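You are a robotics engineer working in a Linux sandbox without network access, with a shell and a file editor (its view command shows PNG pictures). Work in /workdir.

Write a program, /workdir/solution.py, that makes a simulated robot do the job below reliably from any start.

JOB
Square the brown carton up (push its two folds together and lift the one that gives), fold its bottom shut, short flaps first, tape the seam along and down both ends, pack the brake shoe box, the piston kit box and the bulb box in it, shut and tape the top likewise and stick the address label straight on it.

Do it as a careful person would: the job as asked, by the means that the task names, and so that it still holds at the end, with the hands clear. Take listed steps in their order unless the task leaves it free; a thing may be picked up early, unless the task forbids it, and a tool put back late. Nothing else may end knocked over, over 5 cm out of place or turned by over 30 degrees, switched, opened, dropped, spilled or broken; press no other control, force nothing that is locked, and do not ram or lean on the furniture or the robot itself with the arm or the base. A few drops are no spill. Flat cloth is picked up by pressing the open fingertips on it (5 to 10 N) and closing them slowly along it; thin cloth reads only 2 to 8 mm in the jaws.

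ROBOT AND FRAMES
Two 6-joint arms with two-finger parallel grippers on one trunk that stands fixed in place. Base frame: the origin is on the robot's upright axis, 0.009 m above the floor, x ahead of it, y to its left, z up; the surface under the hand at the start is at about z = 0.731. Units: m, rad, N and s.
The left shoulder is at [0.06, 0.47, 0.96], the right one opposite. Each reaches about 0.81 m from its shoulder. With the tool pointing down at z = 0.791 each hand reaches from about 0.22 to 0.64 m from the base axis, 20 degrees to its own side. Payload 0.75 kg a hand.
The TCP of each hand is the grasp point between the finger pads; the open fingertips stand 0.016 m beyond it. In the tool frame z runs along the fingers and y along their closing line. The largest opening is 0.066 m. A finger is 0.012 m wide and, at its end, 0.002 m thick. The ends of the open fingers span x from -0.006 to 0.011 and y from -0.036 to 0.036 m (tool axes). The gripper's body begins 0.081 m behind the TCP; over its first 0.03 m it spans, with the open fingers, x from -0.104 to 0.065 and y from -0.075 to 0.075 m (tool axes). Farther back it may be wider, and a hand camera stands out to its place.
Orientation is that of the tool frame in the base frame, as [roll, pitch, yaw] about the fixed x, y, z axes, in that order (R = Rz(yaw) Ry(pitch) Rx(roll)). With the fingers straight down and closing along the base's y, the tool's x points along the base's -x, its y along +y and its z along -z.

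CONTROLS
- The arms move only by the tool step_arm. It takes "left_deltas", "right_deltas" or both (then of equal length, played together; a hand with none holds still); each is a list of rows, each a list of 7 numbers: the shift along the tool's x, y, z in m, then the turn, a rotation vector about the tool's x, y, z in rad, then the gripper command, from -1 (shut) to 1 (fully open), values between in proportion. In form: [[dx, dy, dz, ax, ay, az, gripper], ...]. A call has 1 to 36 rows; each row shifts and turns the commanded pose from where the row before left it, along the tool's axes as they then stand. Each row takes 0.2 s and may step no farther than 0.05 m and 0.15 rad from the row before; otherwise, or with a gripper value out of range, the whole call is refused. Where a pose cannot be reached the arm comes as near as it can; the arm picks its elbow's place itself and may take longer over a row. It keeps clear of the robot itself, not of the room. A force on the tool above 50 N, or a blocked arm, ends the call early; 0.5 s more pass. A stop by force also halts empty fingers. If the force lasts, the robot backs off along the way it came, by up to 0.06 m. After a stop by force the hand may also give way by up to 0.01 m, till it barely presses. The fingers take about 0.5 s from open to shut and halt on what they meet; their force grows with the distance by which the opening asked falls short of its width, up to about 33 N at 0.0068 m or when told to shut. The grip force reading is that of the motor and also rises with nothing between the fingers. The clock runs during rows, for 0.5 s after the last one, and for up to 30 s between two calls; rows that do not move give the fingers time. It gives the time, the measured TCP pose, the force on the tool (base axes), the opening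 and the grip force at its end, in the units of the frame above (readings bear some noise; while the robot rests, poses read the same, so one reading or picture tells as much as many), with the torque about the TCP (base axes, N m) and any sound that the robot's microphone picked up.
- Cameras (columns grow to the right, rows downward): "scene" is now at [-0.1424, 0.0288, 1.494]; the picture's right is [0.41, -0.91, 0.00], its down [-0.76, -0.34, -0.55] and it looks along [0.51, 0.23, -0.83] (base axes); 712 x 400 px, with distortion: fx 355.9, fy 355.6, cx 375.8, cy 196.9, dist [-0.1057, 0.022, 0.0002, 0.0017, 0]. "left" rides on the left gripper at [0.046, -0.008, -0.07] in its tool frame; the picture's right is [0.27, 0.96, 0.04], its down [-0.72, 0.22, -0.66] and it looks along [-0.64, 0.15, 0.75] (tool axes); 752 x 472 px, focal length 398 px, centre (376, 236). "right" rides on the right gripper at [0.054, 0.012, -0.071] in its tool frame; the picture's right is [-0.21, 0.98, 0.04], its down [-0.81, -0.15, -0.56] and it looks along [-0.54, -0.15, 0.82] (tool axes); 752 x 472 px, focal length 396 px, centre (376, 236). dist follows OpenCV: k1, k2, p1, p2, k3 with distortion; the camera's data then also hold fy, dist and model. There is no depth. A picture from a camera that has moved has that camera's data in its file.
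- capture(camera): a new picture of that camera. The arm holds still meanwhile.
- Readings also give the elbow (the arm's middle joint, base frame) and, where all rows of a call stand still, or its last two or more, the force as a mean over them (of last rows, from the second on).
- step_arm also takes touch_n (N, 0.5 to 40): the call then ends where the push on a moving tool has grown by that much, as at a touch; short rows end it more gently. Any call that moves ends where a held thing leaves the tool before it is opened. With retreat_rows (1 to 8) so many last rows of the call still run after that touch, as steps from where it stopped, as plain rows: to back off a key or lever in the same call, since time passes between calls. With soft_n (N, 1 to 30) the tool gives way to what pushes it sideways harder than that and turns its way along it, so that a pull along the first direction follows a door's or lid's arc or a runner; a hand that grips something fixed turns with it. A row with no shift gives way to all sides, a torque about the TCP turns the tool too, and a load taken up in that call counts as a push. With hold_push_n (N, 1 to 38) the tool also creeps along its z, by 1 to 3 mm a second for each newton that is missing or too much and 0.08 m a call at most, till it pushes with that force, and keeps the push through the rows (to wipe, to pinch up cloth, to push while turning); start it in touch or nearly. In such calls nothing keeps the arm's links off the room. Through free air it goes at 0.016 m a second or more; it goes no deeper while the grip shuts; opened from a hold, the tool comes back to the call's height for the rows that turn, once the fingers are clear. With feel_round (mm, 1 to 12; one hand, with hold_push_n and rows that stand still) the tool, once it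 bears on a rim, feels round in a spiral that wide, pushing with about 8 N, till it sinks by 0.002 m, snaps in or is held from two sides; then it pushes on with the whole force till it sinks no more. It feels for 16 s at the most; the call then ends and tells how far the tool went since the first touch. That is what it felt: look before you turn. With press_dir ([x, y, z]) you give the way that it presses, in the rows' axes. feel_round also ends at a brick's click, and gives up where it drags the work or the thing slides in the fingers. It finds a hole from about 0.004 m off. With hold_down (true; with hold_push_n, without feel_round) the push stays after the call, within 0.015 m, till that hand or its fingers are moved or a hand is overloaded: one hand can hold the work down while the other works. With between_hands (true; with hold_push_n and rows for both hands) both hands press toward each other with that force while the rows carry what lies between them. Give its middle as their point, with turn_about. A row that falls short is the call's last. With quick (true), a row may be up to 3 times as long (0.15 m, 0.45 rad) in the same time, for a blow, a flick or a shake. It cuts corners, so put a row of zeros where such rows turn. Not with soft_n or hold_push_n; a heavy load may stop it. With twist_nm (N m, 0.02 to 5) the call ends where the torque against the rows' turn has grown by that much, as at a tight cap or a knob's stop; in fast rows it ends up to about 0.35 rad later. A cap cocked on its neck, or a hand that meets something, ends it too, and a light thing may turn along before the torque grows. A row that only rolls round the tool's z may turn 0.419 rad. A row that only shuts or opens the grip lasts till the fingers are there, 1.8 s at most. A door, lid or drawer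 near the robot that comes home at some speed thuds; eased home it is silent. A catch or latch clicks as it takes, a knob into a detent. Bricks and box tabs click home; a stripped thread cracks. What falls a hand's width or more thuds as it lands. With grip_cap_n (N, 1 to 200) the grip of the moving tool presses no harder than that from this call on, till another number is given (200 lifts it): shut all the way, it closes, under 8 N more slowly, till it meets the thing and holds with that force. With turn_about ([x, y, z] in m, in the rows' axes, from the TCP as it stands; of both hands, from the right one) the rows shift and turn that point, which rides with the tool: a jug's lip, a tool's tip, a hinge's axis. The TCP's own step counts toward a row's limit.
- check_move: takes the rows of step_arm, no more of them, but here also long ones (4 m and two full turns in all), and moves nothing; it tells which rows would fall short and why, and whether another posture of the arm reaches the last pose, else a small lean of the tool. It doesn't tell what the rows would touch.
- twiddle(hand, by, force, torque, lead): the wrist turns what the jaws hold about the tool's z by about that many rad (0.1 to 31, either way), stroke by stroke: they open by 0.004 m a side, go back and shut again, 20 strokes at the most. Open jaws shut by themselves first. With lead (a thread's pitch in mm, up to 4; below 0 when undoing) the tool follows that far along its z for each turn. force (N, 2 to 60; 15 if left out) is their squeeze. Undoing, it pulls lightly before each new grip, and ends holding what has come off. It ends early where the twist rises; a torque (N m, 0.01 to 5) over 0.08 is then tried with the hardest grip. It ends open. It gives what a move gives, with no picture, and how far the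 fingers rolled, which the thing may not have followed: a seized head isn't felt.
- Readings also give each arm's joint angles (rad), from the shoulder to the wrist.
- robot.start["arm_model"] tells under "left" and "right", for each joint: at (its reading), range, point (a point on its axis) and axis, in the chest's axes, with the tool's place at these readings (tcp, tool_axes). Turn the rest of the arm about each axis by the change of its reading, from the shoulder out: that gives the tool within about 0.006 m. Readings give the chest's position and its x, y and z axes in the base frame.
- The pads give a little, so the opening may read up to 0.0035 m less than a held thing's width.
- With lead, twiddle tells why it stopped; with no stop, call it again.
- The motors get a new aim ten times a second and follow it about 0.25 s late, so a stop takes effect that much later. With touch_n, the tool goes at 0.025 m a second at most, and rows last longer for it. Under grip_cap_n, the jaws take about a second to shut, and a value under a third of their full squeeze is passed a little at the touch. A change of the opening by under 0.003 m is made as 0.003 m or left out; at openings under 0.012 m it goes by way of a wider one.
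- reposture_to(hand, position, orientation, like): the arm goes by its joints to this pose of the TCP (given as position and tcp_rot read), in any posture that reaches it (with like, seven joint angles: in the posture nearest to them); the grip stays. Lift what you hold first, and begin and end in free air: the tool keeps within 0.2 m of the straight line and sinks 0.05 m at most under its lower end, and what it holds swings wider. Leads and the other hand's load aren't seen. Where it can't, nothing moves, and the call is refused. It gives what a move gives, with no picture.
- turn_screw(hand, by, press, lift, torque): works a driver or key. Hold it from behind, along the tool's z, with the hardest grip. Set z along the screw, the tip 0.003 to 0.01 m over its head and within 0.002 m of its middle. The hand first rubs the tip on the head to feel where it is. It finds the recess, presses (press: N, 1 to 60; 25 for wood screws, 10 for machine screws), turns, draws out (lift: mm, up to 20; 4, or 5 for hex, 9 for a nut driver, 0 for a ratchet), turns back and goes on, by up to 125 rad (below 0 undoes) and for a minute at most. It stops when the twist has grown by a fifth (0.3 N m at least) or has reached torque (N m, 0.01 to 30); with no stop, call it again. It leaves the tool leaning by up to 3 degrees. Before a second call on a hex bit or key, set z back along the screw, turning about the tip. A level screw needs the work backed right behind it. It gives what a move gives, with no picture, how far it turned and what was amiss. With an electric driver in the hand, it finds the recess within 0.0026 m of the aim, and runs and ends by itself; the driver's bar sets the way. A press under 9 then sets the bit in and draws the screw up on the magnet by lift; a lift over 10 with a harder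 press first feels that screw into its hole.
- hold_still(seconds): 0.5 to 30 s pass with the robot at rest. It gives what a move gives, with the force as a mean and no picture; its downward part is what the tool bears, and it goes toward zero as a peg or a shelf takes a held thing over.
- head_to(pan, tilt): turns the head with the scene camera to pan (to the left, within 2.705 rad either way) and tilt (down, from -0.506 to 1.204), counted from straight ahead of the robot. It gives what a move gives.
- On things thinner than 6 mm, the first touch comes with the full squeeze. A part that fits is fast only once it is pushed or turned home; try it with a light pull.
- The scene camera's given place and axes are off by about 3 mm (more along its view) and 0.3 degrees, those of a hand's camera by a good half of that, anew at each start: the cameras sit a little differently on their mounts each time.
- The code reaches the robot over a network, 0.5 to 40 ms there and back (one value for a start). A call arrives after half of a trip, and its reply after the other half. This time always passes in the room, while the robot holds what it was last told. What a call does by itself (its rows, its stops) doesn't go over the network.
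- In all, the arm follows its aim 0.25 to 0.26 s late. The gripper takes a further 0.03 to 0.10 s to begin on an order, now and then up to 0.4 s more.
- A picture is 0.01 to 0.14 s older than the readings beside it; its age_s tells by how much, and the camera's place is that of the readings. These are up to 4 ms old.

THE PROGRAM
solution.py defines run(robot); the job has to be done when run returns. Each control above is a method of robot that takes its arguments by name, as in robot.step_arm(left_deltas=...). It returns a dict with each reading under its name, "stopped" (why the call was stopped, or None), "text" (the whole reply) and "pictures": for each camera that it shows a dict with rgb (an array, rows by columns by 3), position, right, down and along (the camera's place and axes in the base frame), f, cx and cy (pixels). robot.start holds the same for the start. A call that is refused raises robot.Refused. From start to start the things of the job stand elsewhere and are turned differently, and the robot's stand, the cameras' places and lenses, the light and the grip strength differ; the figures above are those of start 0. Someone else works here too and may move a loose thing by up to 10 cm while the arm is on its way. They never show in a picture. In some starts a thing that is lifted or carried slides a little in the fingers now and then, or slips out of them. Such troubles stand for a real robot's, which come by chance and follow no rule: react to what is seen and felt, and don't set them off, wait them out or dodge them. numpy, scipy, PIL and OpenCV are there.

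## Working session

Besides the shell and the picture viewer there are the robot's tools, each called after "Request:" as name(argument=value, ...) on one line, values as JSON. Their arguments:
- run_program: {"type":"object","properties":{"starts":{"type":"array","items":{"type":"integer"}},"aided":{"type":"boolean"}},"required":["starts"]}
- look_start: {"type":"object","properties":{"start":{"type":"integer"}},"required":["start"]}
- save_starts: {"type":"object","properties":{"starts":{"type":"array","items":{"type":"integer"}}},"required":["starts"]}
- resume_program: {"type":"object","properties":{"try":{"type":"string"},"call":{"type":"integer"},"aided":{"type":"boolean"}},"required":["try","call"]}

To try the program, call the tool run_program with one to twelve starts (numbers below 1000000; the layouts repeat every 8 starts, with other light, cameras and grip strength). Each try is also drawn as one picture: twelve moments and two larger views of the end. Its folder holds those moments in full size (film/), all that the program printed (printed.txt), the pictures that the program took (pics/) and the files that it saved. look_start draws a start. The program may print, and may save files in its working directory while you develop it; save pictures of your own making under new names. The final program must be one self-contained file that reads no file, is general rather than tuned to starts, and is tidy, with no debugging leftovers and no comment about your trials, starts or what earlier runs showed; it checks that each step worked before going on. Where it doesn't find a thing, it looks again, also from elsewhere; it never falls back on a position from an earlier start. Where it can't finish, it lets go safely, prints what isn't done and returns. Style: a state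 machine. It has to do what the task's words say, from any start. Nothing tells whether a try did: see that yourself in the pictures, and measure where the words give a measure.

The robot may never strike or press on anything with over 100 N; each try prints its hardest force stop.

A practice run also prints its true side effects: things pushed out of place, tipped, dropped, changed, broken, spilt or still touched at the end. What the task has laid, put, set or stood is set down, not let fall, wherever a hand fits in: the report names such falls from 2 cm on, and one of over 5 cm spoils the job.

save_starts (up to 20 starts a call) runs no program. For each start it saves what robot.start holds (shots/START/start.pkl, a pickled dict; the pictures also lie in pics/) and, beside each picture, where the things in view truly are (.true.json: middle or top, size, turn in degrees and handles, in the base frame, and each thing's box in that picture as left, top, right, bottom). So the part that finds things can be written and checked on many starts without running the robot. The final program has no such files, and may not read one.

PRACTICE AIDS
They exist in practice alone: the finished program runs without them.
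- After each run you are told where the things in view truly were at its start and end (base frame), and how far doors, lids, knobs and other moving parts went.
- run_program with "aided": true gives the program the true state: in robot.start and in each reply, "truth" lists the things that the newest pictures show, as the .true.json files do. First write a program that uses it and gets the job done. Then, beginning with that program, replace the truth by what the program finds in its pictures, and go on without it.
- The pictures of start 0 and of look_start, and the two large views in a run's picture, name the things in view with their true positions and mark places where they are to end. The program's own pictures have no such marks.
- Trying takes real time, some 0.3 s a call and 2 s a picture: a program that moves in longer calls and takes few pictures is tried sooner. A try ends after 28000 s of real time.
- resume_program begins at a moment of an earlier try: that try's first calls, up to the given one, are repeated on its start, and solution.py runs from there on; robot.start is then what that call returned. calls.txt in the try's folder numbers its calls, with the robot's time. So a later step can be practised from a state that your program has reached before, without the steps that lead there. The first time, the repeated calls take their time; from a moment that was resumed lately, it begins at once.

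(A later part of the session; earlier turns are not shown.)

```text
truly, at the end (base frame, m): address label middle [0.417, -0.12, 0.838], turned -151.0 degrees; brown carton right top flap middle [0.453, -0.185, 0.833], turned to 90.0 degrees (shut 90.0, open 0.0); brown carton back top flap middle [0.386, -0.142, 0.836], turned to 90.3 degrees (shut 90.0, open 0.0); brown carton back wall middle [0.353, -0.161, 0.786], turned to 92.2 degrees (shut 90.0, open 0.0); brown carton right wall middle [0.473, -0.217, 0.786], turned to 87.8 degrees (shut 90.0, open 0.0); brown carton front top flap middle [0.45, -0.099, 0.836], turned to 90.3 degrees (shut 90.0, open 0.0); brown carton left top flap middle [0.383, -0.056, 0.833], turned to 90.0 degrees (shut 90.0, open 0.0); red tape gun middle [0.529, -0.424, 0.762], turned -32.0 degrees
truly, parts that move: brown carton left bottom flap turns from 90 (shut) to 0 (open) degrees: 0 at the start, -0.2 to 128.6 on the way, 89.9 at the end; brown carton front bottom flap turns from 90 (shut) to 0 (open) degrees: 0 at the start, 0 to 90.3 on the way, 90 at the end; brown carton back bottom flap turns from 90 (shut) to 0 (open) degrees: 0 at the start, -0.3 to 90.3 on the way, 90 at the end; brown carton left wall turns from 90 (shut) to 0 (open) degrees: 2 at the start, 2 to 135 on the way, 87.8 at the end; brown carton back wall turns from 90 (shut) to 0 (open) degrees: 178 at the start, 45 to 178 on the way, 92.2 at the end; brown carton left top flap turns from 90 (shut) to 0 (open) degrees: 0 at the start, 0 to 121.9 on the way, 90 at the end; brown carton front top flap turns from 90 (shut) to 0 (open) degrees: 0 at the start, -1.3 to 90.3 on the way, 90.3 at the end; brown carton back top flap turns from 90 (shut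) to 0 (open) degrees: 0 at the start, -2.7 to 90.3 on the way, 90.3 at the end

start 99: the program ran to its end; ended at 1206 s after 587 calls; force stops 0; side effects: none; picture: runs/166_start99/film.png
truly, at the start (base frame, m): brown carton middle [0.428, 0.043, 0.735], turned -87.0 degrees; brake shoe box middle [0.302, 0.265, 0.755], turned -77.0 degrees; brown carton inside top [0.383, 0.041, 0.811], turned -87.0 degrees; piston kit box middle [0.388, 0.317, 0.757], turned -77.0 degrees; bulb box middle [0.465, 0.276, 0.753], turned -92.0 degrees; address label middle [0.573, 0.283, 0.808], turned -82.0 degrees; label feeder middle [0.598, 0.287, 0.77], turned -82.0 degrees; brown carton front bottom flap middle [0.339, 0.038, 0.735], turned to 0.0 degrees (shut 90.0, open 0.0); brown carton left bottom flap middle [0.341, 0.074, 0.741], turned to 0.0 degrees (shut 90.0, open 0.0); brown carton back bottom flap middle [0.348, -0.111, 0.744], turned to 0.0 degrees (shut 90.0, open 0.0); brown carton left wall middle [0.426, 0.078, 0.741], turned to 2.0 degrees (shut 90.0, open 0.0); brown carton back wall middle [0.436, -0.106, 0.744], turned to 178.0 degrees (shut 90.0, open 0.0); brown carton left top flap middle [0.511, 0.083, 0.741], turned to 0.0 degrees (shut 90.0, open 0.0); brown carton front top flap middle [0.516, 0.049, 0.735], turned to 0.0 degrees (shut 90.0, open 0.0); brown carton back top flap middle [0.525, -0.101, 0.744], turned to 0.0 degrees (shut 90.0, open 0.0)
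truly, at the end (base frame, m): address label middle [0.415, -0.112, 0.838], turned -147.0 degrees; brown carton back top flap middle [0.383, -0.132, 0.836], turned to 90.2 degrees (shut 90.0, open 0.0); brown carton right top flap middle [0.455, -0.172, 0.832], turned to 90.0 degrees (shut 90.0, open 0.0); brown carton back wall middle [0.351, -0.152, 0.785], turned to 90.7 degrees (shut 90.0, open 0.0); brown carton right wall middle [0.476, -0.204, 0.785], turned to 89.3 degrees (shut 90.0, open 0.0); brown carton front top flap middle [0.447, -0.088, 0.836], turned to 90.3 degrees (shut 90.0, open 0.0); red tape gun middle [0.516, -0.354, 0.762], turned -6.0 degrees; brown carton left top flap middle [0.376, -0.048, 0.832], turned to 90.0 degrees (shut 90.0, open 0.0)
truly, parts that move: brown carton front bottom flap turns from 90 (shut) to 0 (open) degrees: 0 at the start, 0 to 90.3 on the way, 90 at the end; brown carton left bottom flap turns from 90 (shut) to 0 (open) degrees: 0 at the start, 0 to 129.2 on the way, 89.8 at the end; brown carton back bottom flap turns from 90 (shut) to 0 (open) degrees: 0 at the start, -0.5 to 90.3 on the way, 90 at the end; brown carton left wall turns from 90 (shut) to 0 (open) degrees: 2 at the start, 2 to 135 on the way, 89.3 at the end; brown carton back wall turns from 90 (shut) to 0 (open) degrees: 178 at the start, 45 to 178 on the way, 90.7 at the end; brown carton left top flap turns from 90 (shut) to 0 (open) degrees: 0 at the start, 0 to 121.8 on the way, 90 at the end; brown carton front top flap turns from 90 (shut) to 0 (open) degrees: 0 at the start, -1.6 to 90.3 on the way, 90.3 at the end; brown carton back top flap turns from 90 (shut) to 0 (open) degrees: 0 at the start, -1.7 to 90.3 on the way, 90.2 at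 the end
```

```bash
cd /workdir && cp -r p old/p166; for s in 92 96 97; do echo "--- $s"; grep -n -B9 -A3 TROUBLE runs/166_start$s/log.txt | cut -c1-420; done
```

```text
--- 92
144-== 23 check_box call 343 t=692
145-  [80] look carto(317,-56,798,-90) by(0,0,0) 91,0,1,2,2,90 0.94 l(331,350,1120) lag(-1,0,0) F(-1,0,-7) w48 | sq90 bro(397,-52,798)-90/90
146-  inside bulb box 0.15759772
147-== 24 pick_box call 345 t=692
148-  [81] look pisto(571,67,746,46) by(0,0,0) 59 0.98 | sq90 bro(397,-52,798)-90/90
149-room 0.001 (-1, 16, np.float64(0.05507986624327813), 0.013, 65)
150-  [82] look pisto(569,67,746,48) by(-1,0,2) 60 0.94 l(485,10,866) lag(-2,0,1) F(-12,17,0) w48 | sq90 tf2 bro(396,-52,798)-89/90 confirm
151-  [83] look pisto(569,67,746,47) by(-1,0,-1) 60 0.93 l(536,48,821) lag(-1,-1,3) F(-15,18,1) w66 | sq90 bro(396,-52,798)-89/90 confirm
152-   around l(554,50,802) lag(-2,3,-9) F(-15,16,3) w66 |
153:  [83] TROUBLE the fingers have come down on something |
154-== 25 recover call 351 t=701
155-== 26 check_box call 363 t=723
156-  [85] look carto(316,-57,798,-89) by(-2,-1,1) 91,0,0,3,2,90 0.92 l(331,351,1119) lag(-1,-1,1) F(8,-3,5) w66 r(329,-349,1120) lag(1,-1,0) F(7,4,5) w43 | sq90 bro(396,-52,798)-89/90
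--- 96
225-  inhand 
226-  inhand 
227-== 37 check_gun call 530 t=1078
228-  [108] look tape (400,-457,762,-70) by(-7,-1,-1) 0 0.93 l(329,350,1122) lag(1,0,-2) F(6,-4,4) w0 r(331,-350,1119) lag(-1,0,1) F(0,-1,-6) w34 | sq90 tb90 tf90 tl90 tr90
229-== 38 check_tape call 531 t=1078
230-  [109] look carto(422,-121,783,-58) by(1,-1,1) 89,90,94,104,90,90 0.97 | sq90 tb90 tf90 tl90 tr90
231-  tape 81,81,82,81,81,81,81,81,82,82,81,82,82,82,81,81,81,81,81,81,81,81,81,81,81,80,80,80,80,81,82,80,81,81,81,81
232-  tape 101,100,100,99,100
233-  tape 83,84,83,83,82
234:  [112] TROUBLE the tape does not run along the whole seam and down both ends l(329,349,1122) lag(1,1,-2) F(0,0,-6) w66 r(331,-351,1120) lag(-1,1,0) F(1,-1,-7) w66 |
235-== 39 recover call 537 t=1086
236-== 40 check_place call 549 t=1102
237-  [113] look carto(421,-121,783,-58) by(-1,0,0) 89,80,90,85,88,90 0.99 l(328,349,1122) lag(2,1,-2) F(8,-2,6) w66 r(330,-350,1120) lag(0,0,0) F(9,3,6) w66 | sq90 tb90 tf90 tl90 tr90 bro(483,-82,783)-59/90
--- 97
29-== 4 true_up call 94 t=169
30-  [33] look carto(408,-102,876,-58) by(0,0,0) 78,0,2,2,1,0 0.84 | sq79 bro(337,-126,875)-57/90
31-  [33] true l(339,9,893) lag(1,-3,4) F(-6,9,-6) w66 r(478,-211,889) lag(-6,11,4) F(10,-7,-3) w66 |
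32-== 5 fold_short call 107 t=201
33-  [34] look carto(409,-102,876,-59) by(1,-1,-1) 93,0,2,3,-3,0 0.82 l(330,349,1121) lag(0,1,-1) F(1,-1,-5) w66 r(330,-350,1119) lag(0,0,1) F(8,3,5) w66 | sq94 bro(345,-142,875)-59/90
34-  [35] look carto(409,-102,876,-59) by(0,0,0) 93,-1,2,3,-5,0 0.84 l(339,-4,1055) lag(3,-1,-1) F(2,0,2) w0 r(463,-206,1054) lag(1,0,1) F(-13,-2,0) w0 | sq94 bro(345,-142,875)-59/90 confirm
35-  [35] 30 l(363,-38,998) lag(1,0,-7) F(-6,9,3) w0 r(442,-175,997) lag(-1,2,-6) F(12,2,3) w0 |
36-  [35] 65 l(387,-65,969) lag(0,0,-9) F(-9,7,5) w0 r(426,-143,969) lag(0,-1,-8) F(10,1,4) w0 |
37-  [35] 100 l(403,-72,949) lag(-8,1,-35) F(-9,18,15) w0 r(429,-130,945) lag(-5,-5,-29) F(5,-3,27) w0 |
38:  [35] TROUBLE a short flap is jammed |
39-== 6 recover call 115 t=220
40-== 7 check_place call 127 t=245
41-  [36] look carto(402,-94,876,-60) by(-7,8,-1) 86,-1,13,1,9,0 0.71 l(331,350,1120) lag(-1,0,0) F(4,-3,4) w66 r(328,-351,1119) lag(2,1,1) F(8,3,6) w0 | sq87 bl55 br42 bro(333,-126,875)-60/90
```

```bash
cd /workdir && grep -n "roll \|^==.*tape\|aside" runs/166_start96/log.txt | cut -c1-700 | grep -v aside; for r in 164_start82 164_start80; do echo $r; grep "roll " runs/$r/log.txt | cut -c1-800 | tail -2; done; ls runs/166_start96/film; cat t/rs.py
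```

```text
70:== 11 tape call 183 t=367
81:  roll 146,-41>-1,6,-2 126,-43>-5,4,-2r 126,-40>-4,6,-4 126,-26>-5,6,-3r 126,-12>-5,7,-4r 126,-3>-5,7,-3 130,32>-5,9,-1 103,32>-3,9,0 101,12>-2,8,-3r 88,20>-2,9,-3 86,12>-1,9,-4r 70,12>1,11,-4r 50,12>3,10,-4r 0,12>3,10,-3r -60,12>4,9,-5rr -95,12>3,12,-5r -106,12>3,11,-5 -108,14>-3,9,-5 -144,12>4,10,-6 -144,-7>6,12,-4 -126,-9>9,14,-1r -126,-11>10,12,-2 -126,-24>10,11,-2r -126,-37>10,10,1 -126,-50>10,9,1r -126,-50>6,10,2s
89:== 15 check_tape call 240 t=492
210:== 34 tape call 466 t=945
221:  roll 146,-41>0,1,-1 126,-43>2,1,-3rsr 126,-40>2,2,-6 126,-26>1,5,-8sr 126,-12>2,7,-7 126,-3>3,7,-6 130,32>2,8,-1 103,32>0,9,-1 101,12>3,1,5r 88,20>0,-2,4 86,12>2,0,4r 70,12>6,0,5 50,12>7,0,4r 0,12>7,2,4rr -60,12>7,2,4rr -95,12>8,2,3r -111,12>9,2,3r -108,14>1,1,2 -144,12>3,3,-3 -144,-7>2,6,-2 -126,-9>0,8,-3 -126,-11>0,7,-3 -126,-24>0,6,2 -144,-14>0,5,0 -126,-16>0,7,-3 -126,-18>0,8,-1 -126,-24>1,6,1 -144,-1>2,7,-1 -126,-3>0,9,-2 -126,-5>1,9,-1 -126,-24>1,6,2 -126,-37>1,5,2 -126,-50>2,4,0 -126,-50>-4,6,5srs
229:== 38 check_tape call 531 t=1078
257:== 44 tape call 589 t=1179
268:  roll 146,-41>0,6,-2 126,-43>-6,4,-1 126,-40>-6,7,-1r 126,-26>-7,7,-8r 126,-12>-7,8,-7 126,-3>-6,8,-6r 130,32>-7,8,-1 103,32>-3,9,0 101,12>-3,9,-3r 88,20>-3,9,-5 86,12>-2,10,-4r 70,12>2,10,-4 50,12>2,10,-4r 0,12>2,11,-5rr -60,12>3,12,-5rr -95,12>4,12,-4r -107,12>3,11,-5r -108,14>-3,11,-6 -144,12>4,11,-6 -144,-7>6,13,-3 -126,-9>8,16,-2r -126,-11>10,15,-2 -126,-24>10,12,0r -126,-37>11,12,-1r -126,-50>11,10,0sr -126,-50>5,11,-1s
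276:== 48 check_tape call 646 t=1299
164_start82
  roll 146,-41>-1,6,-3 126,-43>0,8,2r 126,-40>0,8,-1 126,-26>-1,8,-8r 126,-12>-1,8,-7 126,-3>-1,9,-6r 130,32>0,10,-1 103,32>0,12,0 101,12>1,12,0r 88,20>0,11,0 86,12>-1,9,1r 70,12>4,11,0 50,12>4,11,0r 0,12>5,12,1rr -60,12>5,12,1rr -95,12>5,12,0r -108,12>5,13,0r -108,14>-1,11,-2 -144,12>2,11,-4 -144,-7>1,15,-1 -126,-9>5,17,-3 -126,-11>4,17,-2 -126,-24>5,14,1 -144,-14>2,14,1 -126,-16>5,16,-2 -126,-18>5,16,-2 -126,-24>5,15,-2 -144,-1>2,15,-1 -126,-3>5,17,-3 -126,-5>5,14,-4 -126,-24>6,14,0 -126,-37>7,13,2 -126,-50>6,13,0srsr -126,-50>3,14,2rs
  roll 146,-41>1,9,0 126,-43>-7,8,0 126,-40>-8,9,-3r 126,-26>-8,9,-6r 126,-12>-8,10,-6 126,-3>-7,10,-7r 130,32>-6,12,0 103,32>-3,8,0 101,12>-2,10,-5r 88,20>-2,12,-6 86,12>-2,10,-5r 70,12>-2,10,-6r 50,12>1,12,-5 0,12>2,11,-6rr -60,12>4,10,-6rr -95,12>3,13,-5r -106,12>4,13,-6r -108,14>-3,11,-7 -144,12>5,11,-8 -144,-7>5,16,-4 -126,-9>7,17,-4r -126,-11>8,16,-3 -126,-24>8,16,2r -126,-37>9,14,2 -126,-50>10,13,2r -126,-50>5,14,0srs
164_start80
  roll 146,-41>0,1,-2 126,-43>-5,0,-2 126,-40>-6,2,-2r 126,-18>-8,3,-6!srsr 124,13>-5,6,-10!r 124,22>-3,8,-11! 130,32>-2,8,0 103,32>-2,8,-1 101,12>-1,9,-2r 88,20>-1,9,-2 86,12>1,11,-2r 70,12>5,11,-3 50,12>5,11,-3r 0,12>4,10,-3rr -60,12>6,11,-3rr -95,12>5,11,-4r -108,12>4,11,-3r -108,14>-3,10,-5 -144,12>5,15,-6 -144,0>5,18,-3 -126,-2>11,21,-2 -126,-3>16,19,-2! -126,0>18,20,-1! -144,-7>6,17,-1! -126,15>16,22,-2! -126,13>18,19,-4!r -126,7>18,21,0! -126,-13>21,19,1! -126,-26>22,16,1! -126,-26>21,16,-1!
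  roll 146,-41>-1,3,0 126,-43>-6,1,-2 126,-38>-7,4,-2r 125,-14>-9,5,-7!sr 124,13>-7,6,-11! 124,22>-5,8,-10!r 130,32>-5,9,-1 103,32>-3,8,0 101,12>-1,8,-3r 88,20>-2,9,-3 86,12>0,9,-2r 70,12>3,9,-4 50,12>3,10,-4r 0,12>4,10,-5r -60,12>4,11,-4rr -95,12>4,10,-5r -107,12>4,11,-4r -108,14>-1,9,-6 -144,12>5,14,-6 -144,0>6,17,-4 -126,-2>11,21,-3 -126,-3>17,19,-1! -126,4>18,19,-6!r -126,-13>20,19,0! -126,-26>22,18,-1! -126,-26>21,15,-1!
00_0s.png
01_287s.png
02_623s.png
03_687s.png
04_772s.png
05_863s.png
06_1078s.png
07_1151s.png
08_1299s.png
09_1307s.png
10_1364s.png
11_1404s.png
import sys,glob,re
for run in sys.argv[1:]:
  for d in sorted(glob.glob(f'/workdir/runs/{run}_*')):
    try: L=open(d+'/log.txt').read().split('\n')
    except: continue
    up=0
    for l in L:
        if 'set_upright' in l: up=1
        if l.startswith('  roll 14'):
            it=[re.match(r'(-?\d+),(-?\d+)>(-?\d+),(-?\d+),(-?\d+)(.*)',w) for w in l.split()[1:]];it=[[int(x) for x in m.groups()[:5]]+[m.group(6)] for m in it if m]
            f=lambda i:f'{it[i][2]:3d},{it[i][4]:3d}' if i<len(it) else '   -   '
            print(d.split('/')[-1].replace('_start',' ').ljust(9),'BT'[up],'wall',f(1),f(5),'top',f(8),f(10),f(11),f(13),f(15),'w2',f(19),f(21),f(22),len(it))
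```

View /workdir/runs/166_start96/film.png

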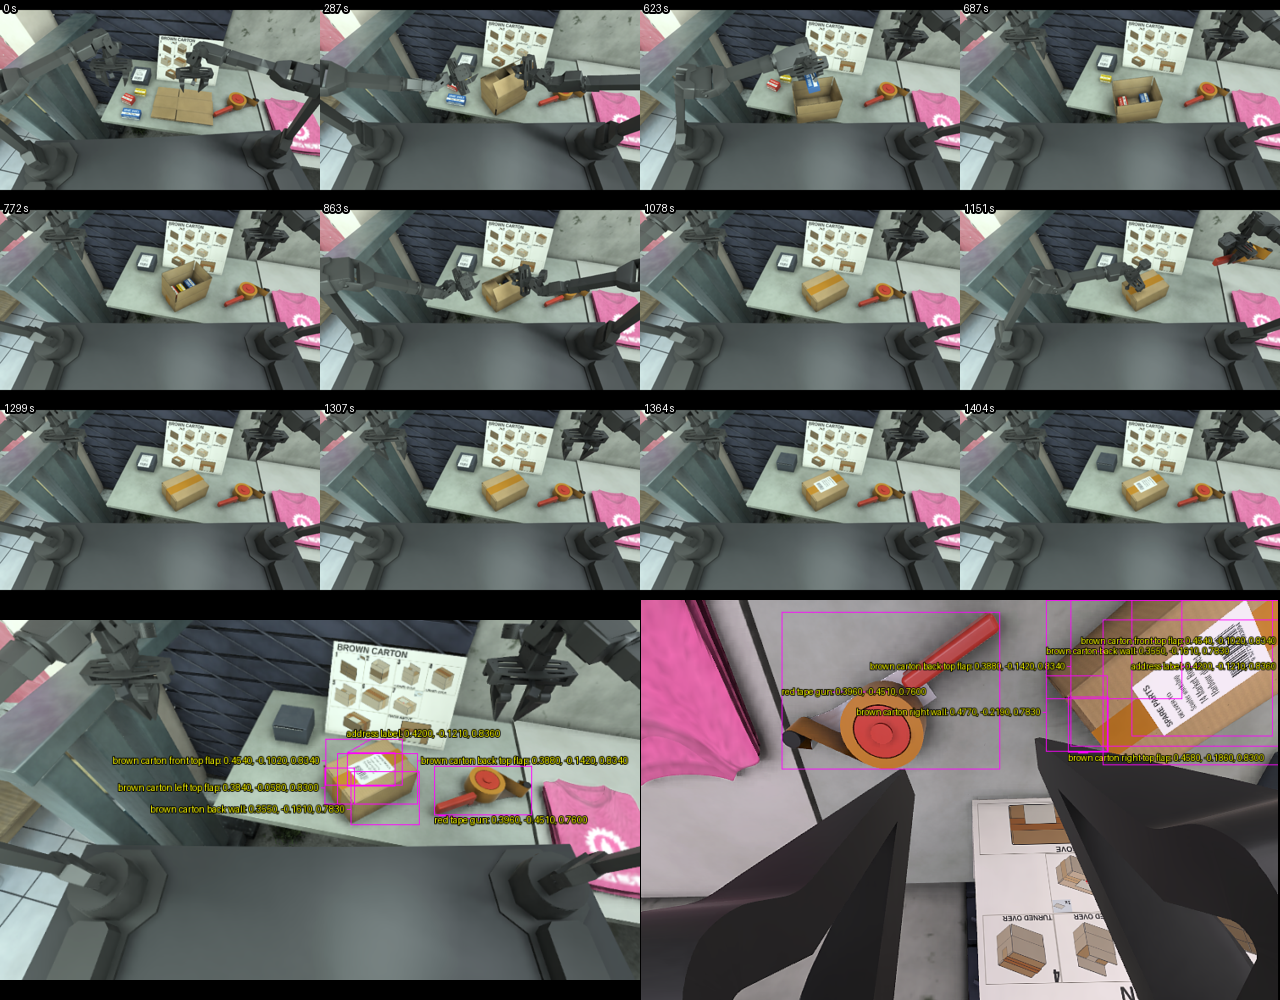

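```bash
cd /workdir && cat t/pg.py; sed -n '/^class Arms/,$p' p/a_geom.py; grep -n "^==.* tape \|^==.*lift_gun" runs/164_start82/log.txt
```

```text
import sys;sys.path.insert(0,'/workdir/t')
from h import *
sv,tr=pickle.load(open(rundir(sys.argv[1])+'/saves.pkl','rb'))
a,b=int(sys.argv[2]),int(sys.argv[3])
for t in tr:
    if a<=t[0]<=b:
        r=t[3];q=np.delete(r['right_joint angles'],2)
        print(t[0],t[1][:9],'p',I_(vec(*r['right_position'])*1000),'q',I_(deg(q)),'F',I_(r['right_force']),'T',np.round(r['right_wrist_torque'],2),'w%.1f'%(r['right_gripper_width']*1000),'g%.0f'%r['right_gripper_force'],r.get('stopped') or '',*[l for l in r['text'].split('\n') if l.startswith('heard')])
class Arms:
    """Moves both arms, allowing for friction, sag, the offsets of the joints' readings and how each arm sits on the trunk."""

    def __init__(self, robot):
        self.robot = robot
        self.reply = robot.start
        self.offset, self.lead = ({hand: np.zeros(6) for hand in HANDS} for _ in range(2))
        self.seat = {hand: nudge(np.zeros(6)) for hand in HANDS}
        self.aim = {hand: self.joints(hand) for hand in HANDS}
        self.sent = {hand: forward(hand, self.reading(hand)) for hand in HANDS}
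        self.gap = {hand: WIDE for hand in HANDS}
        self.load = {hand: (np.zeros(3), 0) for hand in HANDS}
        self.sounds = Counter()

    def reading(self, hand):
        return np.delete(self.reply[hand + '_joint angles'], 2)

    def joints(self, hand):
        return self.reading(hand) + self.offset[hand]

    def pose(self, hand):
        return self.seat[hand] @ forward(hand, self.joints(hand))

    def goal(self, hand):
        return self.seat[hand] @ forward(hand, self.aim[hand])

    def as_read(self, hand, pose):
        """Where the robot takes its hand to be at a pose; by that it keeps the hand off its own body."""
        return replace(forward(hand, self.path(hand, [pose])[0] - self.offset[hand]), gap=pose.gap)

    def path(self, hand, poses):
        return joint_path(hand, self.aim[hand], [self.seat[hand].inverse() @ pose for pose in poses])

    def solids(self, hand):
        return [solid(self.seat[hand], 0, 1, part) for part in arm_solids(hand, self.joints(hand), self.width(hand))]

    def lag(self, hand):
        """How far the hand stays behind its goal, as when it presses on something."""
        return self.goal(hand).p - self.pose(hand).p

    def width(self, hand):
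        return self.reply[hand + '_gripper_width']

    def pressing(self, hand, pose, force, point=None):
        """The goal at which the soft arm, stopped at that pose, presses with that force at a point."""
        q = self.path(hand, [pose])[0]
        lever = vec(0.004, 0, 0.016) if point is None else pose.R.T @ (point - pose.p)
        return replace(self.seat[hand] @ forward(hand, q + joint_torques(hand, q, lever, force) / JOINT_STIFFNESS), gap=pose.gap)

    def sag(self, hand, q):
        lever, weight = self.load[hand]
        return JOINT_SAG * joint_torques(hand, q, (0, 0, -0.14), Z) + LOAD_SAG * joint_torques(hand, q, lever, Z * weight)

    def command(self, hand):
        """The joint readings to ask for so that the arm comes to rest on its aim."""
        asked = self.aim[hand] - self.offset[hand] + self.lead[hand] + self.sag(hand, self.aim[hand])
        return np.clip(asked, JOINT_LOW + 0.02, JOINT_HIGH - 0.02)

    def reposture(self, hand, q):
        """Goes to joint angles by the robot's own planner, which also sets the commanded pose outright."""
        self.aim[hand], self.lead[hand] = q, np.zeros(6)
        asked = self.command(hand)
        pose = self.sent[hand] = forward(hand, asked)
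        self.reply = self.robot.reposture_to(hand=hand, position=pose.p.tolist(), like=np.insert(asked, 2, 0).tolist(),
                                             orientation=Rotation.from_matrix(pose.R).as_euler('xyz').tolist())

    def take_up(self, hand):
        """Takes up the command where the arm stands."""
        try:
            self.reposture(hand, self.joints(hand))
        except self.robot.Refused:
            self.sent[hand] = forward(hand, self.reading(hand))

    def follow(self, paths, gaps=None, **options):
        """Plays joint paths of equal length."""
        rows = {hand: [] for hand in paths}
        for i in range(min(map(len, paths.values()))):
            goals, pieces = {}, 1
            for hand, path in paths.items():
                friction = JOINT_FRICTION + FRICTION_PER_SAG * np.abs(self.sag(hand, path[i]))
                pull = self.lead[hand] + (path[i] - self.aim[hand]) * friction / 0.001
                self.lead[hand], self.aim[hand] = np.clip(pull, -friction, friction), path[i]
                if gaps and gaps[hand][i] is not None:
                    self.gap[hand] = gaps[hand][i]
                a, b = self.sent[hand], forward(hand, self.command(hand))
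                pieces = max(pieces, 1 + int(max(norm(b.p - a.p) / 0.045, norm(to_rotvec(a.R.T @ b.R)) / 0.14)))
                goals[hand] = b
            for hand, goal in goals.items():
                for left in range(pieces, 0, -1):
                    a, b = self.sent[hand], self.sent[hand].toward(goal, 1 / left)
                    row = [*a.R.T @ (b.p - a.p), *to_rotvec(a.R.T @ b.R), min(1, 2 * self.gap[hand] / WIDE - 1)]
                    rows[hand].append([float(value) for value in row])
                    self.sent[hand] = b
        count = min(map(len, rows.values()))
        for part in np.array_split(np.arange(count), -(-count // 36)):
            deltas = {hand + '_deltas': [rows[hand][i] for i in part] for hand in rows}
            self.reply = self.robot.step_arm(**deltas, **options)
            self.sounds.update(str(self.reply.get('heard')).split(', '))
            stopped = self.reply['stopped']
            if stopped or 'out of reach' in self.reply['text']:
                for hand in HANDS if stopped else rows:
                    self.take_up(hand)
                require(not stopped, stopped)
                return

    def swing(self, **targets):
        """Moves through free air by the joints. A target is joint angles, a pose, or a list of the poses to come."""
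        ends, count = {}, 1
        for hand, target in targets.items():
            target = [target] if isinstance(target, Pose) else target
            if isinstance(target, list):
                self.gap[hand] = self.gap[hand] if target[0].gap is None else target[0].gap
                target = best_posture(hand, [self.seat[hand].inverse() @ pose for pose in target])
            start = self.aim[hand]
            if start[4] * target[4] < 0:
                straight, bend = start + (target - start) * start[4] / (start[4] - target[4]), np.eye(6)[4] * np.sign(start[4]) * 0.2
                self.swing(**{hand: straight + bend})
                self.reposture(hand, straight - bend)
            change = np.abs(target - self.aim[hand]) / vec(0.07, 0.08, 0.1, 0.13, 0.13, 0.13)
            ends[hand], count = target, max(count, 1 + int(change.max()))
        shares = [*np.arange(1, count + 1) / (count + 0.3), 1, 1]
        self.follow({hand: [self.aim[hand] + (end - self.aim[hand]) * s for s in shares] for hand, end in ends.items()})

    def sweep(self, poses_at, count, rest=1, **options):
        """Follows poses_at(s), a pose for each moving hand, as s goes from 0 to 1."""
        steps = [poses_at(min(1, i / count)) for i in range(1, count + rest + 1)]
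        poses = {hand: [step[hand] for step in steps] for hand in steps[0]}
        self.follow({hand: self.path(hand, poses[hand]) for hand in poses},
                    {hand: [pose.gap for pose in poses[hand]] for hand in poses}, **options)

    def line(self, step=0.015, left=None, right=None, **options):
        ends = {hand: (self.goal(hand), pose) for hand, pose in zip(HANDS, (left, right)) if pose}
        count = 1 + int(max(max(norm(b.p - a.p) / step, norm(to_rotvec(a.R.T @ b.R)) / 0.08) for a, b in ends.values()))
        self.sweep(lambda s: {hand: a.toward(b, s) for hand, (a, b) in ends.items()}, count, **options)

    def jaws(self, hand, gap, force=200):
        self.load[hand] = (np.zeros(3), 0)
        self.follow({hand: [self.aim[hand]] * 4}, {hand: [gap] * 4}, grip_cap_n=force)
        return self.width(hand)

    def feel_down(self, hand, steps):
        """Lowers a hand by small steps till it stays behind, and gives the height of its fingertips."""
        free_lag = self.lag(hand)[2]
        for _ in range(steps):
            self.line(0.004, rest=2, **{hand: self.goal(hand).moved(-Z * 0.003)})
            if self.lag(hand)[2] < free_lag - 0.002:
                break
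        return self.pose(hand).at(0, 0, 0.016)[2]

    def withdraw(self, hand, back, clear):
        """Draws a hand back along its fingers and up to a clear height, nearer to its shoulder if it must."""
        start = self.pose(hand).back(back)
        for share in (0, 0.25, 0.5, 1):
            pose = start.moved(Z * share * max(0, clear - start.p[2]))
            inward = unit(SHOULDER[hand] - pose.at(0, 0, -HAND))
            pose = pose.moved(inward * max(0, 0.025 - spare_reach(hand, pose)))
            if joint_room(self.path(hand, [pose])) > 0:
                self.line(0.012, **{hand: pose})
        while self.goal(hand).p[2] < clear - 0.03 and self.aim[hand][1] > -0.5:
            self.swing(**{hand: self.aim[hand] - vec(0, 0.15, 0, 0, 0, 0)})


70:== 11 tape call 186 t=373
82:== 12 lift_gun call 224 t=447
221:== 36 tape call 487 t=999
233:== 37 lift_gun call 533 t=1081
268:== 46 tape call 609 t=1238
280:== 47 lift_gun call 647 t=1308
```

```bash
cd /workdir && python3 t/pg.py 166_start96 492 512 | cut -c1-170; python3 t/pg.py 166_start96 615 628 | cut -c1-170
```

```text
492 tape p 387,-54,1067 q 61,17,120,25,-67,-28 F -3,-8,8 T [-0.33  0.13  0.14] w17.4 g34  heard: rip, rip
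493 tape p 368,-24,1068 q 65,19,116,30,-67,-32 F -3,-8,7 T [-0.28  0.01  0.06] w17.4 g33  heard: rip
494 tape p 360,-12,1068 q 67,20,114,33,-67,-34 F -1,-10,9 T [-0.31  0.05  0.09] w17.4 g33  heard: rip
495 tape p 335,26,1065 q 71,23,109,34,-65,-47 F -3,-11,-2 T [ 0.4  -0.08 -0.06] w17.4 g33 
496 tape p 268,139,1010 q 81,39,88,42,-59,-85 F -2,-13,-1 T [ 0.52  0.   -0.06] w17.4 g33 
497 tape p 269,140,1011 q 81,39,88,43,-59,-85 F -2,-13,-1 T [ 0.5  -0.02 -0.06] w17.4 g33 
498 tape p 260,173,954 q 83,48,79,47,-53,-99 F -2,-14,0 T [0.44 0.06 0.01] w17.4 g33 
499 tape p 263,176,926 q 82,49,79,47,-50,-106 F -4,7,0 T [ 1.1   0.52 -0.37] w17.4 g33 
500 tape p 262,176,922 q 82,50,79,47,-50,-106 F -4,-8,0 T [0.7  0.61 0.17] w17.4 g33 
501 tape p 264,168,927 q 82,49,81,45,-53,-100 F -1,19,-10 T [0.56 0.63 0.01] w17.4 g33 
502 tape p 260,170,956 q 83,47,81,45,-54,-96 F 0,0,-9 T [0.18 0.32 0.15] w16.9 g33 
503 tape p 265,172,925 q 82,49,80,47,-51,-103 F -6,-7,0 T [ 1.14  0.41 -0.23] w16.9 g33 
504 tape p 264,172,925 q 82,49,80,45,-51,-102 F -2,12,-2 T [0.65 0.65 0.07] w16.9 g33 
505 tape p 265,168,927 q 82,49,81,45,-53,-100 F 0,16,-11 T [0.63 0.52 0.15] w16.9 g33 
506 tape p 260,178,956 q 83,48,78,48,-51,-103 F 0,-2,-11 T [ 0.55 -0.01 -0.11] w16.9 g33 
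507 tape p 262,178,926 q 82,50,78,48,-49,-109 F -4,9,-2 T [ 1.16  0.4  -0.24] w16.9 g33 
508 tape p 261,177,925 q 82,49,79,47,-49,-108 F -2,20,-10 T [0.55 0.6  0.06] w16.9 g33 
509 tape p 265,167,928 q 82,49,81,45,-53,-100 F -1,19,-11 T [0.64 0.59 0.08] w16.9 g33 
510 tape p 267,157,930 q 81,48,84,42,-56,-92 F 0,19,-12 T [0.72 0.64 0.05] w16.9 g33 
511 tape p 268,149,924 q 81,49,86,40,-59,-87 F -4,3,1 T [ 0.88  0.67 -0.02] w16.9 g33 
512 tape p 305,76,992 q 76,37,101,34,-70,-54 F 0,16,-8 T [ 0.58  0.69 -0.03] w16.9 g33  heard: snap, rip, snap
615 tape p 398,-46,1059 q 60,20,117,25,-67,-28 F -2,-9,9 T [-0.33  0.18  0.1 ] w19.5 g34  heard: rip, rip
616 tape p 380,-16,1059 q 65,22,113,31,-67,-32 F -2,-8,7 T [-0.22  0.03  0.08] w19.5 g33  heard: rip
617 tape p 374,-7,1059 q 66,23,111,32,-67,-33 F -2,-9,7 T [-0.17 -0.07 -0.01] w19.5 g33  heard: rip
618 tape p 347,35,1056 q 70,26,106,34,-64,-47 F -2,-10,-1 T [0.29 0.   0.01] w19.5 g33 
619 tape p 284,142,1008 q 80,41,86,42,-58,-84 F -2,-14,0 T [ 0.48  0.01 -0.09] w19.5 g33 
620 tape p 284,142,1008 q 80,41,86,42,-58,-84 F -2,-13,-1 T [ 0.44 -0.03 -0.04] w19.5 g33 
621 tape p 274,176,949 q 81,49,77,47,-52,-101 F -2,-15,0 T [ 0.51 -0.01 -0.09] w19.5 g33 
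622 tape p 280,177,918 q 81,51,77,47,-49,-108 F -3,6,0 T [ 0.81  0.28 -0.34] w19.5 g33  heard: rip
623 tape p 280,174,919 q 80,50,78,46,-49,-107 F 0,18,-11 T [0.57 0.48 0.03] w19.5 g32 
624 tape p 282,166,922 q 80,50,80,44,-52,-101 F -1,20,-11 T [ 0.5   0.6  -0.05] w19.5 g32  heard: rip
625 tape p 283,158,920 q 80,50,82,41,-55,-94 F 0,17,-8 T [ 0.56  0.65 -0.15] w19.5 g33  heard: rip
626 tape p 287,147,923 q 79,49,85,39,-58,-87 F -1,19,-11 T [ 0.62  0.74 -0.04] w19.5 g33  heard: snap, rip
627 tape p 323,73,986 q 74,38,100,34,-69,-53 F 0,17,-10 T [ 0.69  0.7  -0.13] w19.5 g33  heard: snap
628 lift_gun p 312,74,997 q 76,37,100,37,-70,-51 F 0,0,-11 T [ 0.38 -0.04 -0.17] w19.5 g33 
```

```bash
cd /workdir && ./mk2 -final && awk 'length>140' solution.py | wc -l; python3 -m pyflakes solution.py 2>&1 | head; python3 - <<'E'
import ast,re,collections
s=open('/workdir/solution.py').read();t=ast.parse(s)
c=collections.Counter(re.findall(r'[A-Za-z_]\w*',s))
names=set()
for n in ast.walk(t):
    if isinstance(n,(ast.FunctionDef,ast.ClassDef)): names.add(n.name)
    if isinstance(n,ast.Name) and isinstance(n.ctx,ast.Store): names.add(n.id)
    if isinstance(n,ast.alias): names.add(n.asname or n.name)
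    if isinstance(n,ast.Attribute) and isinstance(n.ctx,ast.Store): names.add(n.attr)
print('once:',[n for n in names if c[n]<2])
for f in ast.walk(t):
    if isinstance(f,ast.FunctionDef):
        st={n.id for n in ast.walk(f) if isinstance(n,ast.Name) and isinstance(n.ctx,ast.Store)}|{a.arg for a in f.args.args}
        ld={n.id for n in ast.walk(f) if isinstance(n,ast.Name) and isinstance(n.ctx,ast.Load)}
        u=st-ld-{'_','self'}
        if u: print(f.name,u)
E
grep -n "#" solution.py | cut -c1-170; grep -n -i "truth\|open(\|log(\|note(\|SPY\|DEV" solution.py; sed -n 1,190p solution.py
```

```text
built 1881 lines
0
python3.13: No module named pyflakes
once: ['__matmul__']
15:# ---------------------------------------------------------------- geometry
118:# ---------------------------------------------------------------- arms
346:# ---------------------------------------------------------------- the things, as sets of convex solids
570:# ---------------------------------------------------------------- eyes
915:# ---------------------------------------------------------------- the job
931:GUN_SPARE = 0.088  # with less reach to spare, the shoulder cannot lift the tape gun
1502:        if arms.jaws('right', 0) > 0.021:  # only the fingertips have reached the handle
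1533:        for posture in WRIST_FLIP:  # the gun hangs plumb all along this way, so it stays as it is in the jaws
1611:            if arms.sounds['rip'] == rips:  # the tape is heard unrolling once it has taken round the corner
1613:                roll(-end - 0.017, first + 0.002, steepest_lean(arms, lid, first) - 9, 0, 0)  # the arm only sinks from here on
"""Erects, packs, tapes and labels a carton with two arms. Units: m, rad, N; names ending in _deg hold degrees."""
from collections import Counter, namedtuple
from contextlib import suppress
from dataclasses import dataclass, replace
from functools import cache
from itertools import product

import cv2
import numpy as np
from scipy.ndimage import gaussian_filter1d, map_coordinates, maximum_filter1d
from scipy.optimize import minimize
from scipy.spatial import ConvexHull
from scipy.spatial.transform import Rotation

# ---------------------------------------------------------------- geometry

rad, deg, sin, cos, norm = np.radians, np.degrees, np.sin, np.cos, np.linalg.norm
X, Y, Z = np.eye(3)


def vec(*values):
    return np.array(values, float)


def unit(v):
    return v / norm(v)


def turn(axis, angle):
    x, y, z = axis
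    k = np.array([[0, -z, y], [z, 0, -x], [-y, x, 0]])
    return np.eye(3) + sin(angle) * k + (1 - cos(angle)) * k @ k


def from_rotvec(v):
    angle = norm(v)
    return turn(v / angle, angle) if angle > 1e-12 else np.eye(3)


def to_rotvec(R):
    return Rotation.from_matrix(R).as_rotvec()


def wrap(angle, period=2 * np.pi):
    return (angle + period / 2) % period - period / 2


def heading(v):
    return np.arctan2(v[1], v[0])


def level(angle):
    return vec(cos(angle), sin(angle), 0)


def axes(z, x):
    """Tool axes with the fingers along z and the camera on the side of x."""
    z = unit(z)
    x = unit(x - z * (x @ z))
    return np.column_stack([x, np.cross(z, x), z])


def dipped(direction, dip_deg):
    """A level direction, tipped downward."""
    return direction * cos(rad(dip_deg)) - Z * sin(rad(dip_deg))


def mix(a, b, s):
    return [x + (y - x) * s for x, y in zip(a, b)]


@dataclass
class Pose:
    """A frame in the base frame; for a hand, gap is the opening of its jaws (None leaves them)."""
    p: np.ndarray
    R: np.ndarray
    gap: float = None

    def at(self, x, y, z):
        return self.p + self.R @ vec(x, y, z)

    def __matmul__(self, local):
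        return replace(local, p=self.at(*local.p), R=self.R @ local.R)

    def inverse(self):
        return Pose(-self.R.T @ self.p, self.R.T)

    def moved(self, shift):
        return replace(self, p=self.p + shift)

    def back(self, distance):
        return self.moved(-self.R[:, 2] * distance)

    def toward(self, other, s):
        return Pose(self.p + (other.p - self.p) * s, self.R @ from_rotvec(to_rotvec(self.R.T @ other.R) * s), other.gap)


def nudge(change, pivot=np.zeros(3)):
    """A shift by change[:3] and a turn about a pivot by change[3:]."""
    R = from_rotvec(change[3:])
    return Pose(change[:3] + pivot - R @ pivot, R)


def fingertips(point, R, gap=None, x=0.004, y=0.0):
    """The hand pose that puts the spot (x, y) of the fingers' end plane on a point."""
    return Pose(point - R @ vec(x, y, 0.016), R, gap)


class Trouble(Exception):
    """A step did not work."""


def require(condition, trouble):
    if not condition:
        raise Trouble(trouble)


# ---------------------------------------------------------------- arms

HANDS = ('left', 'right')
SIDE = {'left': -1.0, 'right': 1.0}
SHOULDER = {'left': vec(0.06, 0.47, 0.96), 'right': vec(0.06, -0.47, 0.96)}
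UPPER_ARM, FOREARM, HAND, ELBOW_CRANK = 0.30586, 0.3, 0.19974, 0.196
JOINT_LOW = vec(-3.054, -1.815, 0.035, -3.054, -1.8326, -3.054)
JOINT_HIGH = vec(3.054, 1.2217, 3.1067, 3.054, 2.199, 3.054)
JOINT_FRICTION, FRICTION_PER_SAG = vec(0.0026, 0.0055, 0.0035, 0.0018, 0.0034, 0.0036), vec(0, 0.57, 0.6, 0.2, 0, 0)
JOINT_SAG, LOAD_SAG = vec(0, 0.05, 0.021, 0.11, 0.07, 0), vec(0, 0.0057, 0.0027, 0.019, 0.0095, 0.057)
JOINT_STIFFNESS = vec(160, 280, 330, 40, 160, 20)
WIDE = 0.066


def forward(hand, q):
    s = SIDE[hand]
    base = turn(Z, s * q[0])
    forearm = base @ turn(Y, q[1] + q[2])
    R = forearm @ turn(Z, s * q[3]) @ turn(Y, q[4]) @ turn(Z, s * q[5])
    upper = base @ vec(sin(q[1] + ELBOW_CRANK), 0, cos(q[1] + ELBOW_CRANK))
    return Pose(SHOULDER[hand] + upper * UPPER_ARM + forearm[:, 2] * FOREARM + R[:, 2] * HAND, R)


def joint_torques(hand, q, lever, force):
    """The torques that exert a force at a point given in the tool's axes."""
    point = forward(hand, q).at(*lever)
    return np.array([force @ (forward(hand, q + step).at(*lever) - point) for step in np.eye(6) * 1e-5]) / 1e-5


def spare_reach(hand, pose):
    return UPPER_ARM + FOREARM - norm(pose.at(0, 0, -HAND) - SHOULDER[hand])


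def postures(hand, pose):
    """The two sets of joint angles that reach a pose: wrist bent one way or the other."""
    require(spare_reach(hand, pose) > 0, f'the {hand} hand cannot reach that far')
    s, wrist = SIDE[hand], pose.at(0, 0, -HAND) - SHOULDER[hand]
    bend = np.arccos((wrist @ wrist - UPPER_ARM ** 2 - FOREARM ** 2) / (2 * UPPER_ARM * FOREARM))
    lift = np.arctan2(norm(wrist[:2]), wrist[2]) - np.arctan2(FOREARM * sin(bend), UPPER_ARM + FOREARM * cos(bend))
    M = (turn(Z, heading(wrist)) @ turn(Y, lift + bend)).T @ pose.R
    arm = [s * heading(wrist), lift - ELBOW_CRANK, bend + ELBOW_CRANK]
    a, b, c = s * heading(M[:, 2]), np.arccos(np.clip(M[2, 2], -1, 1)), s * np.arctan2(M[2, 1], -M[2, 0])
    return vec(*arm, a, b, c), vec(*arm, wrap(a + np.pi), -b, wrap(c + np.pi))


def joint_room(q):
    return np.min(np.minimum(q - JOINT_LOW, JOINT_HIGH - q))


def joint_path(hand, q, poses):
    path = []
    for pose in poses:
        q = q + min((wrap(option - q) for option in postures(hand, pose)), key=lambda change: np.abs(change).sum())
        path.append(q)


def best_posture(hand, poses):
    """Joint angles at the first pose from which the others are followed farthest from the joints' ends."""
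    poses = poses[:1] + [a.toward(b, s / 6) for a, b in zip(poses, poses[1:]) for s in range(1, 7)]

    def merit(q):
        return min(joint_room(joint_path(hand, q, poses)), 0.5) - 0.05 * abs(q[3])
    return max(postures(hand, poses[0]), key=merit)


class Arms:
    """Moves both arms, allowing for friction, sag, the offsets of the joints' readings and how each arm sits on the trunk."""

    def __init__(self, robot):
        self.robot = robot
        self.reply = robot.start
        self.offset, self.lead = ({hand: np.zeros(6) for hand in HANDS} for _ in range(2))
```

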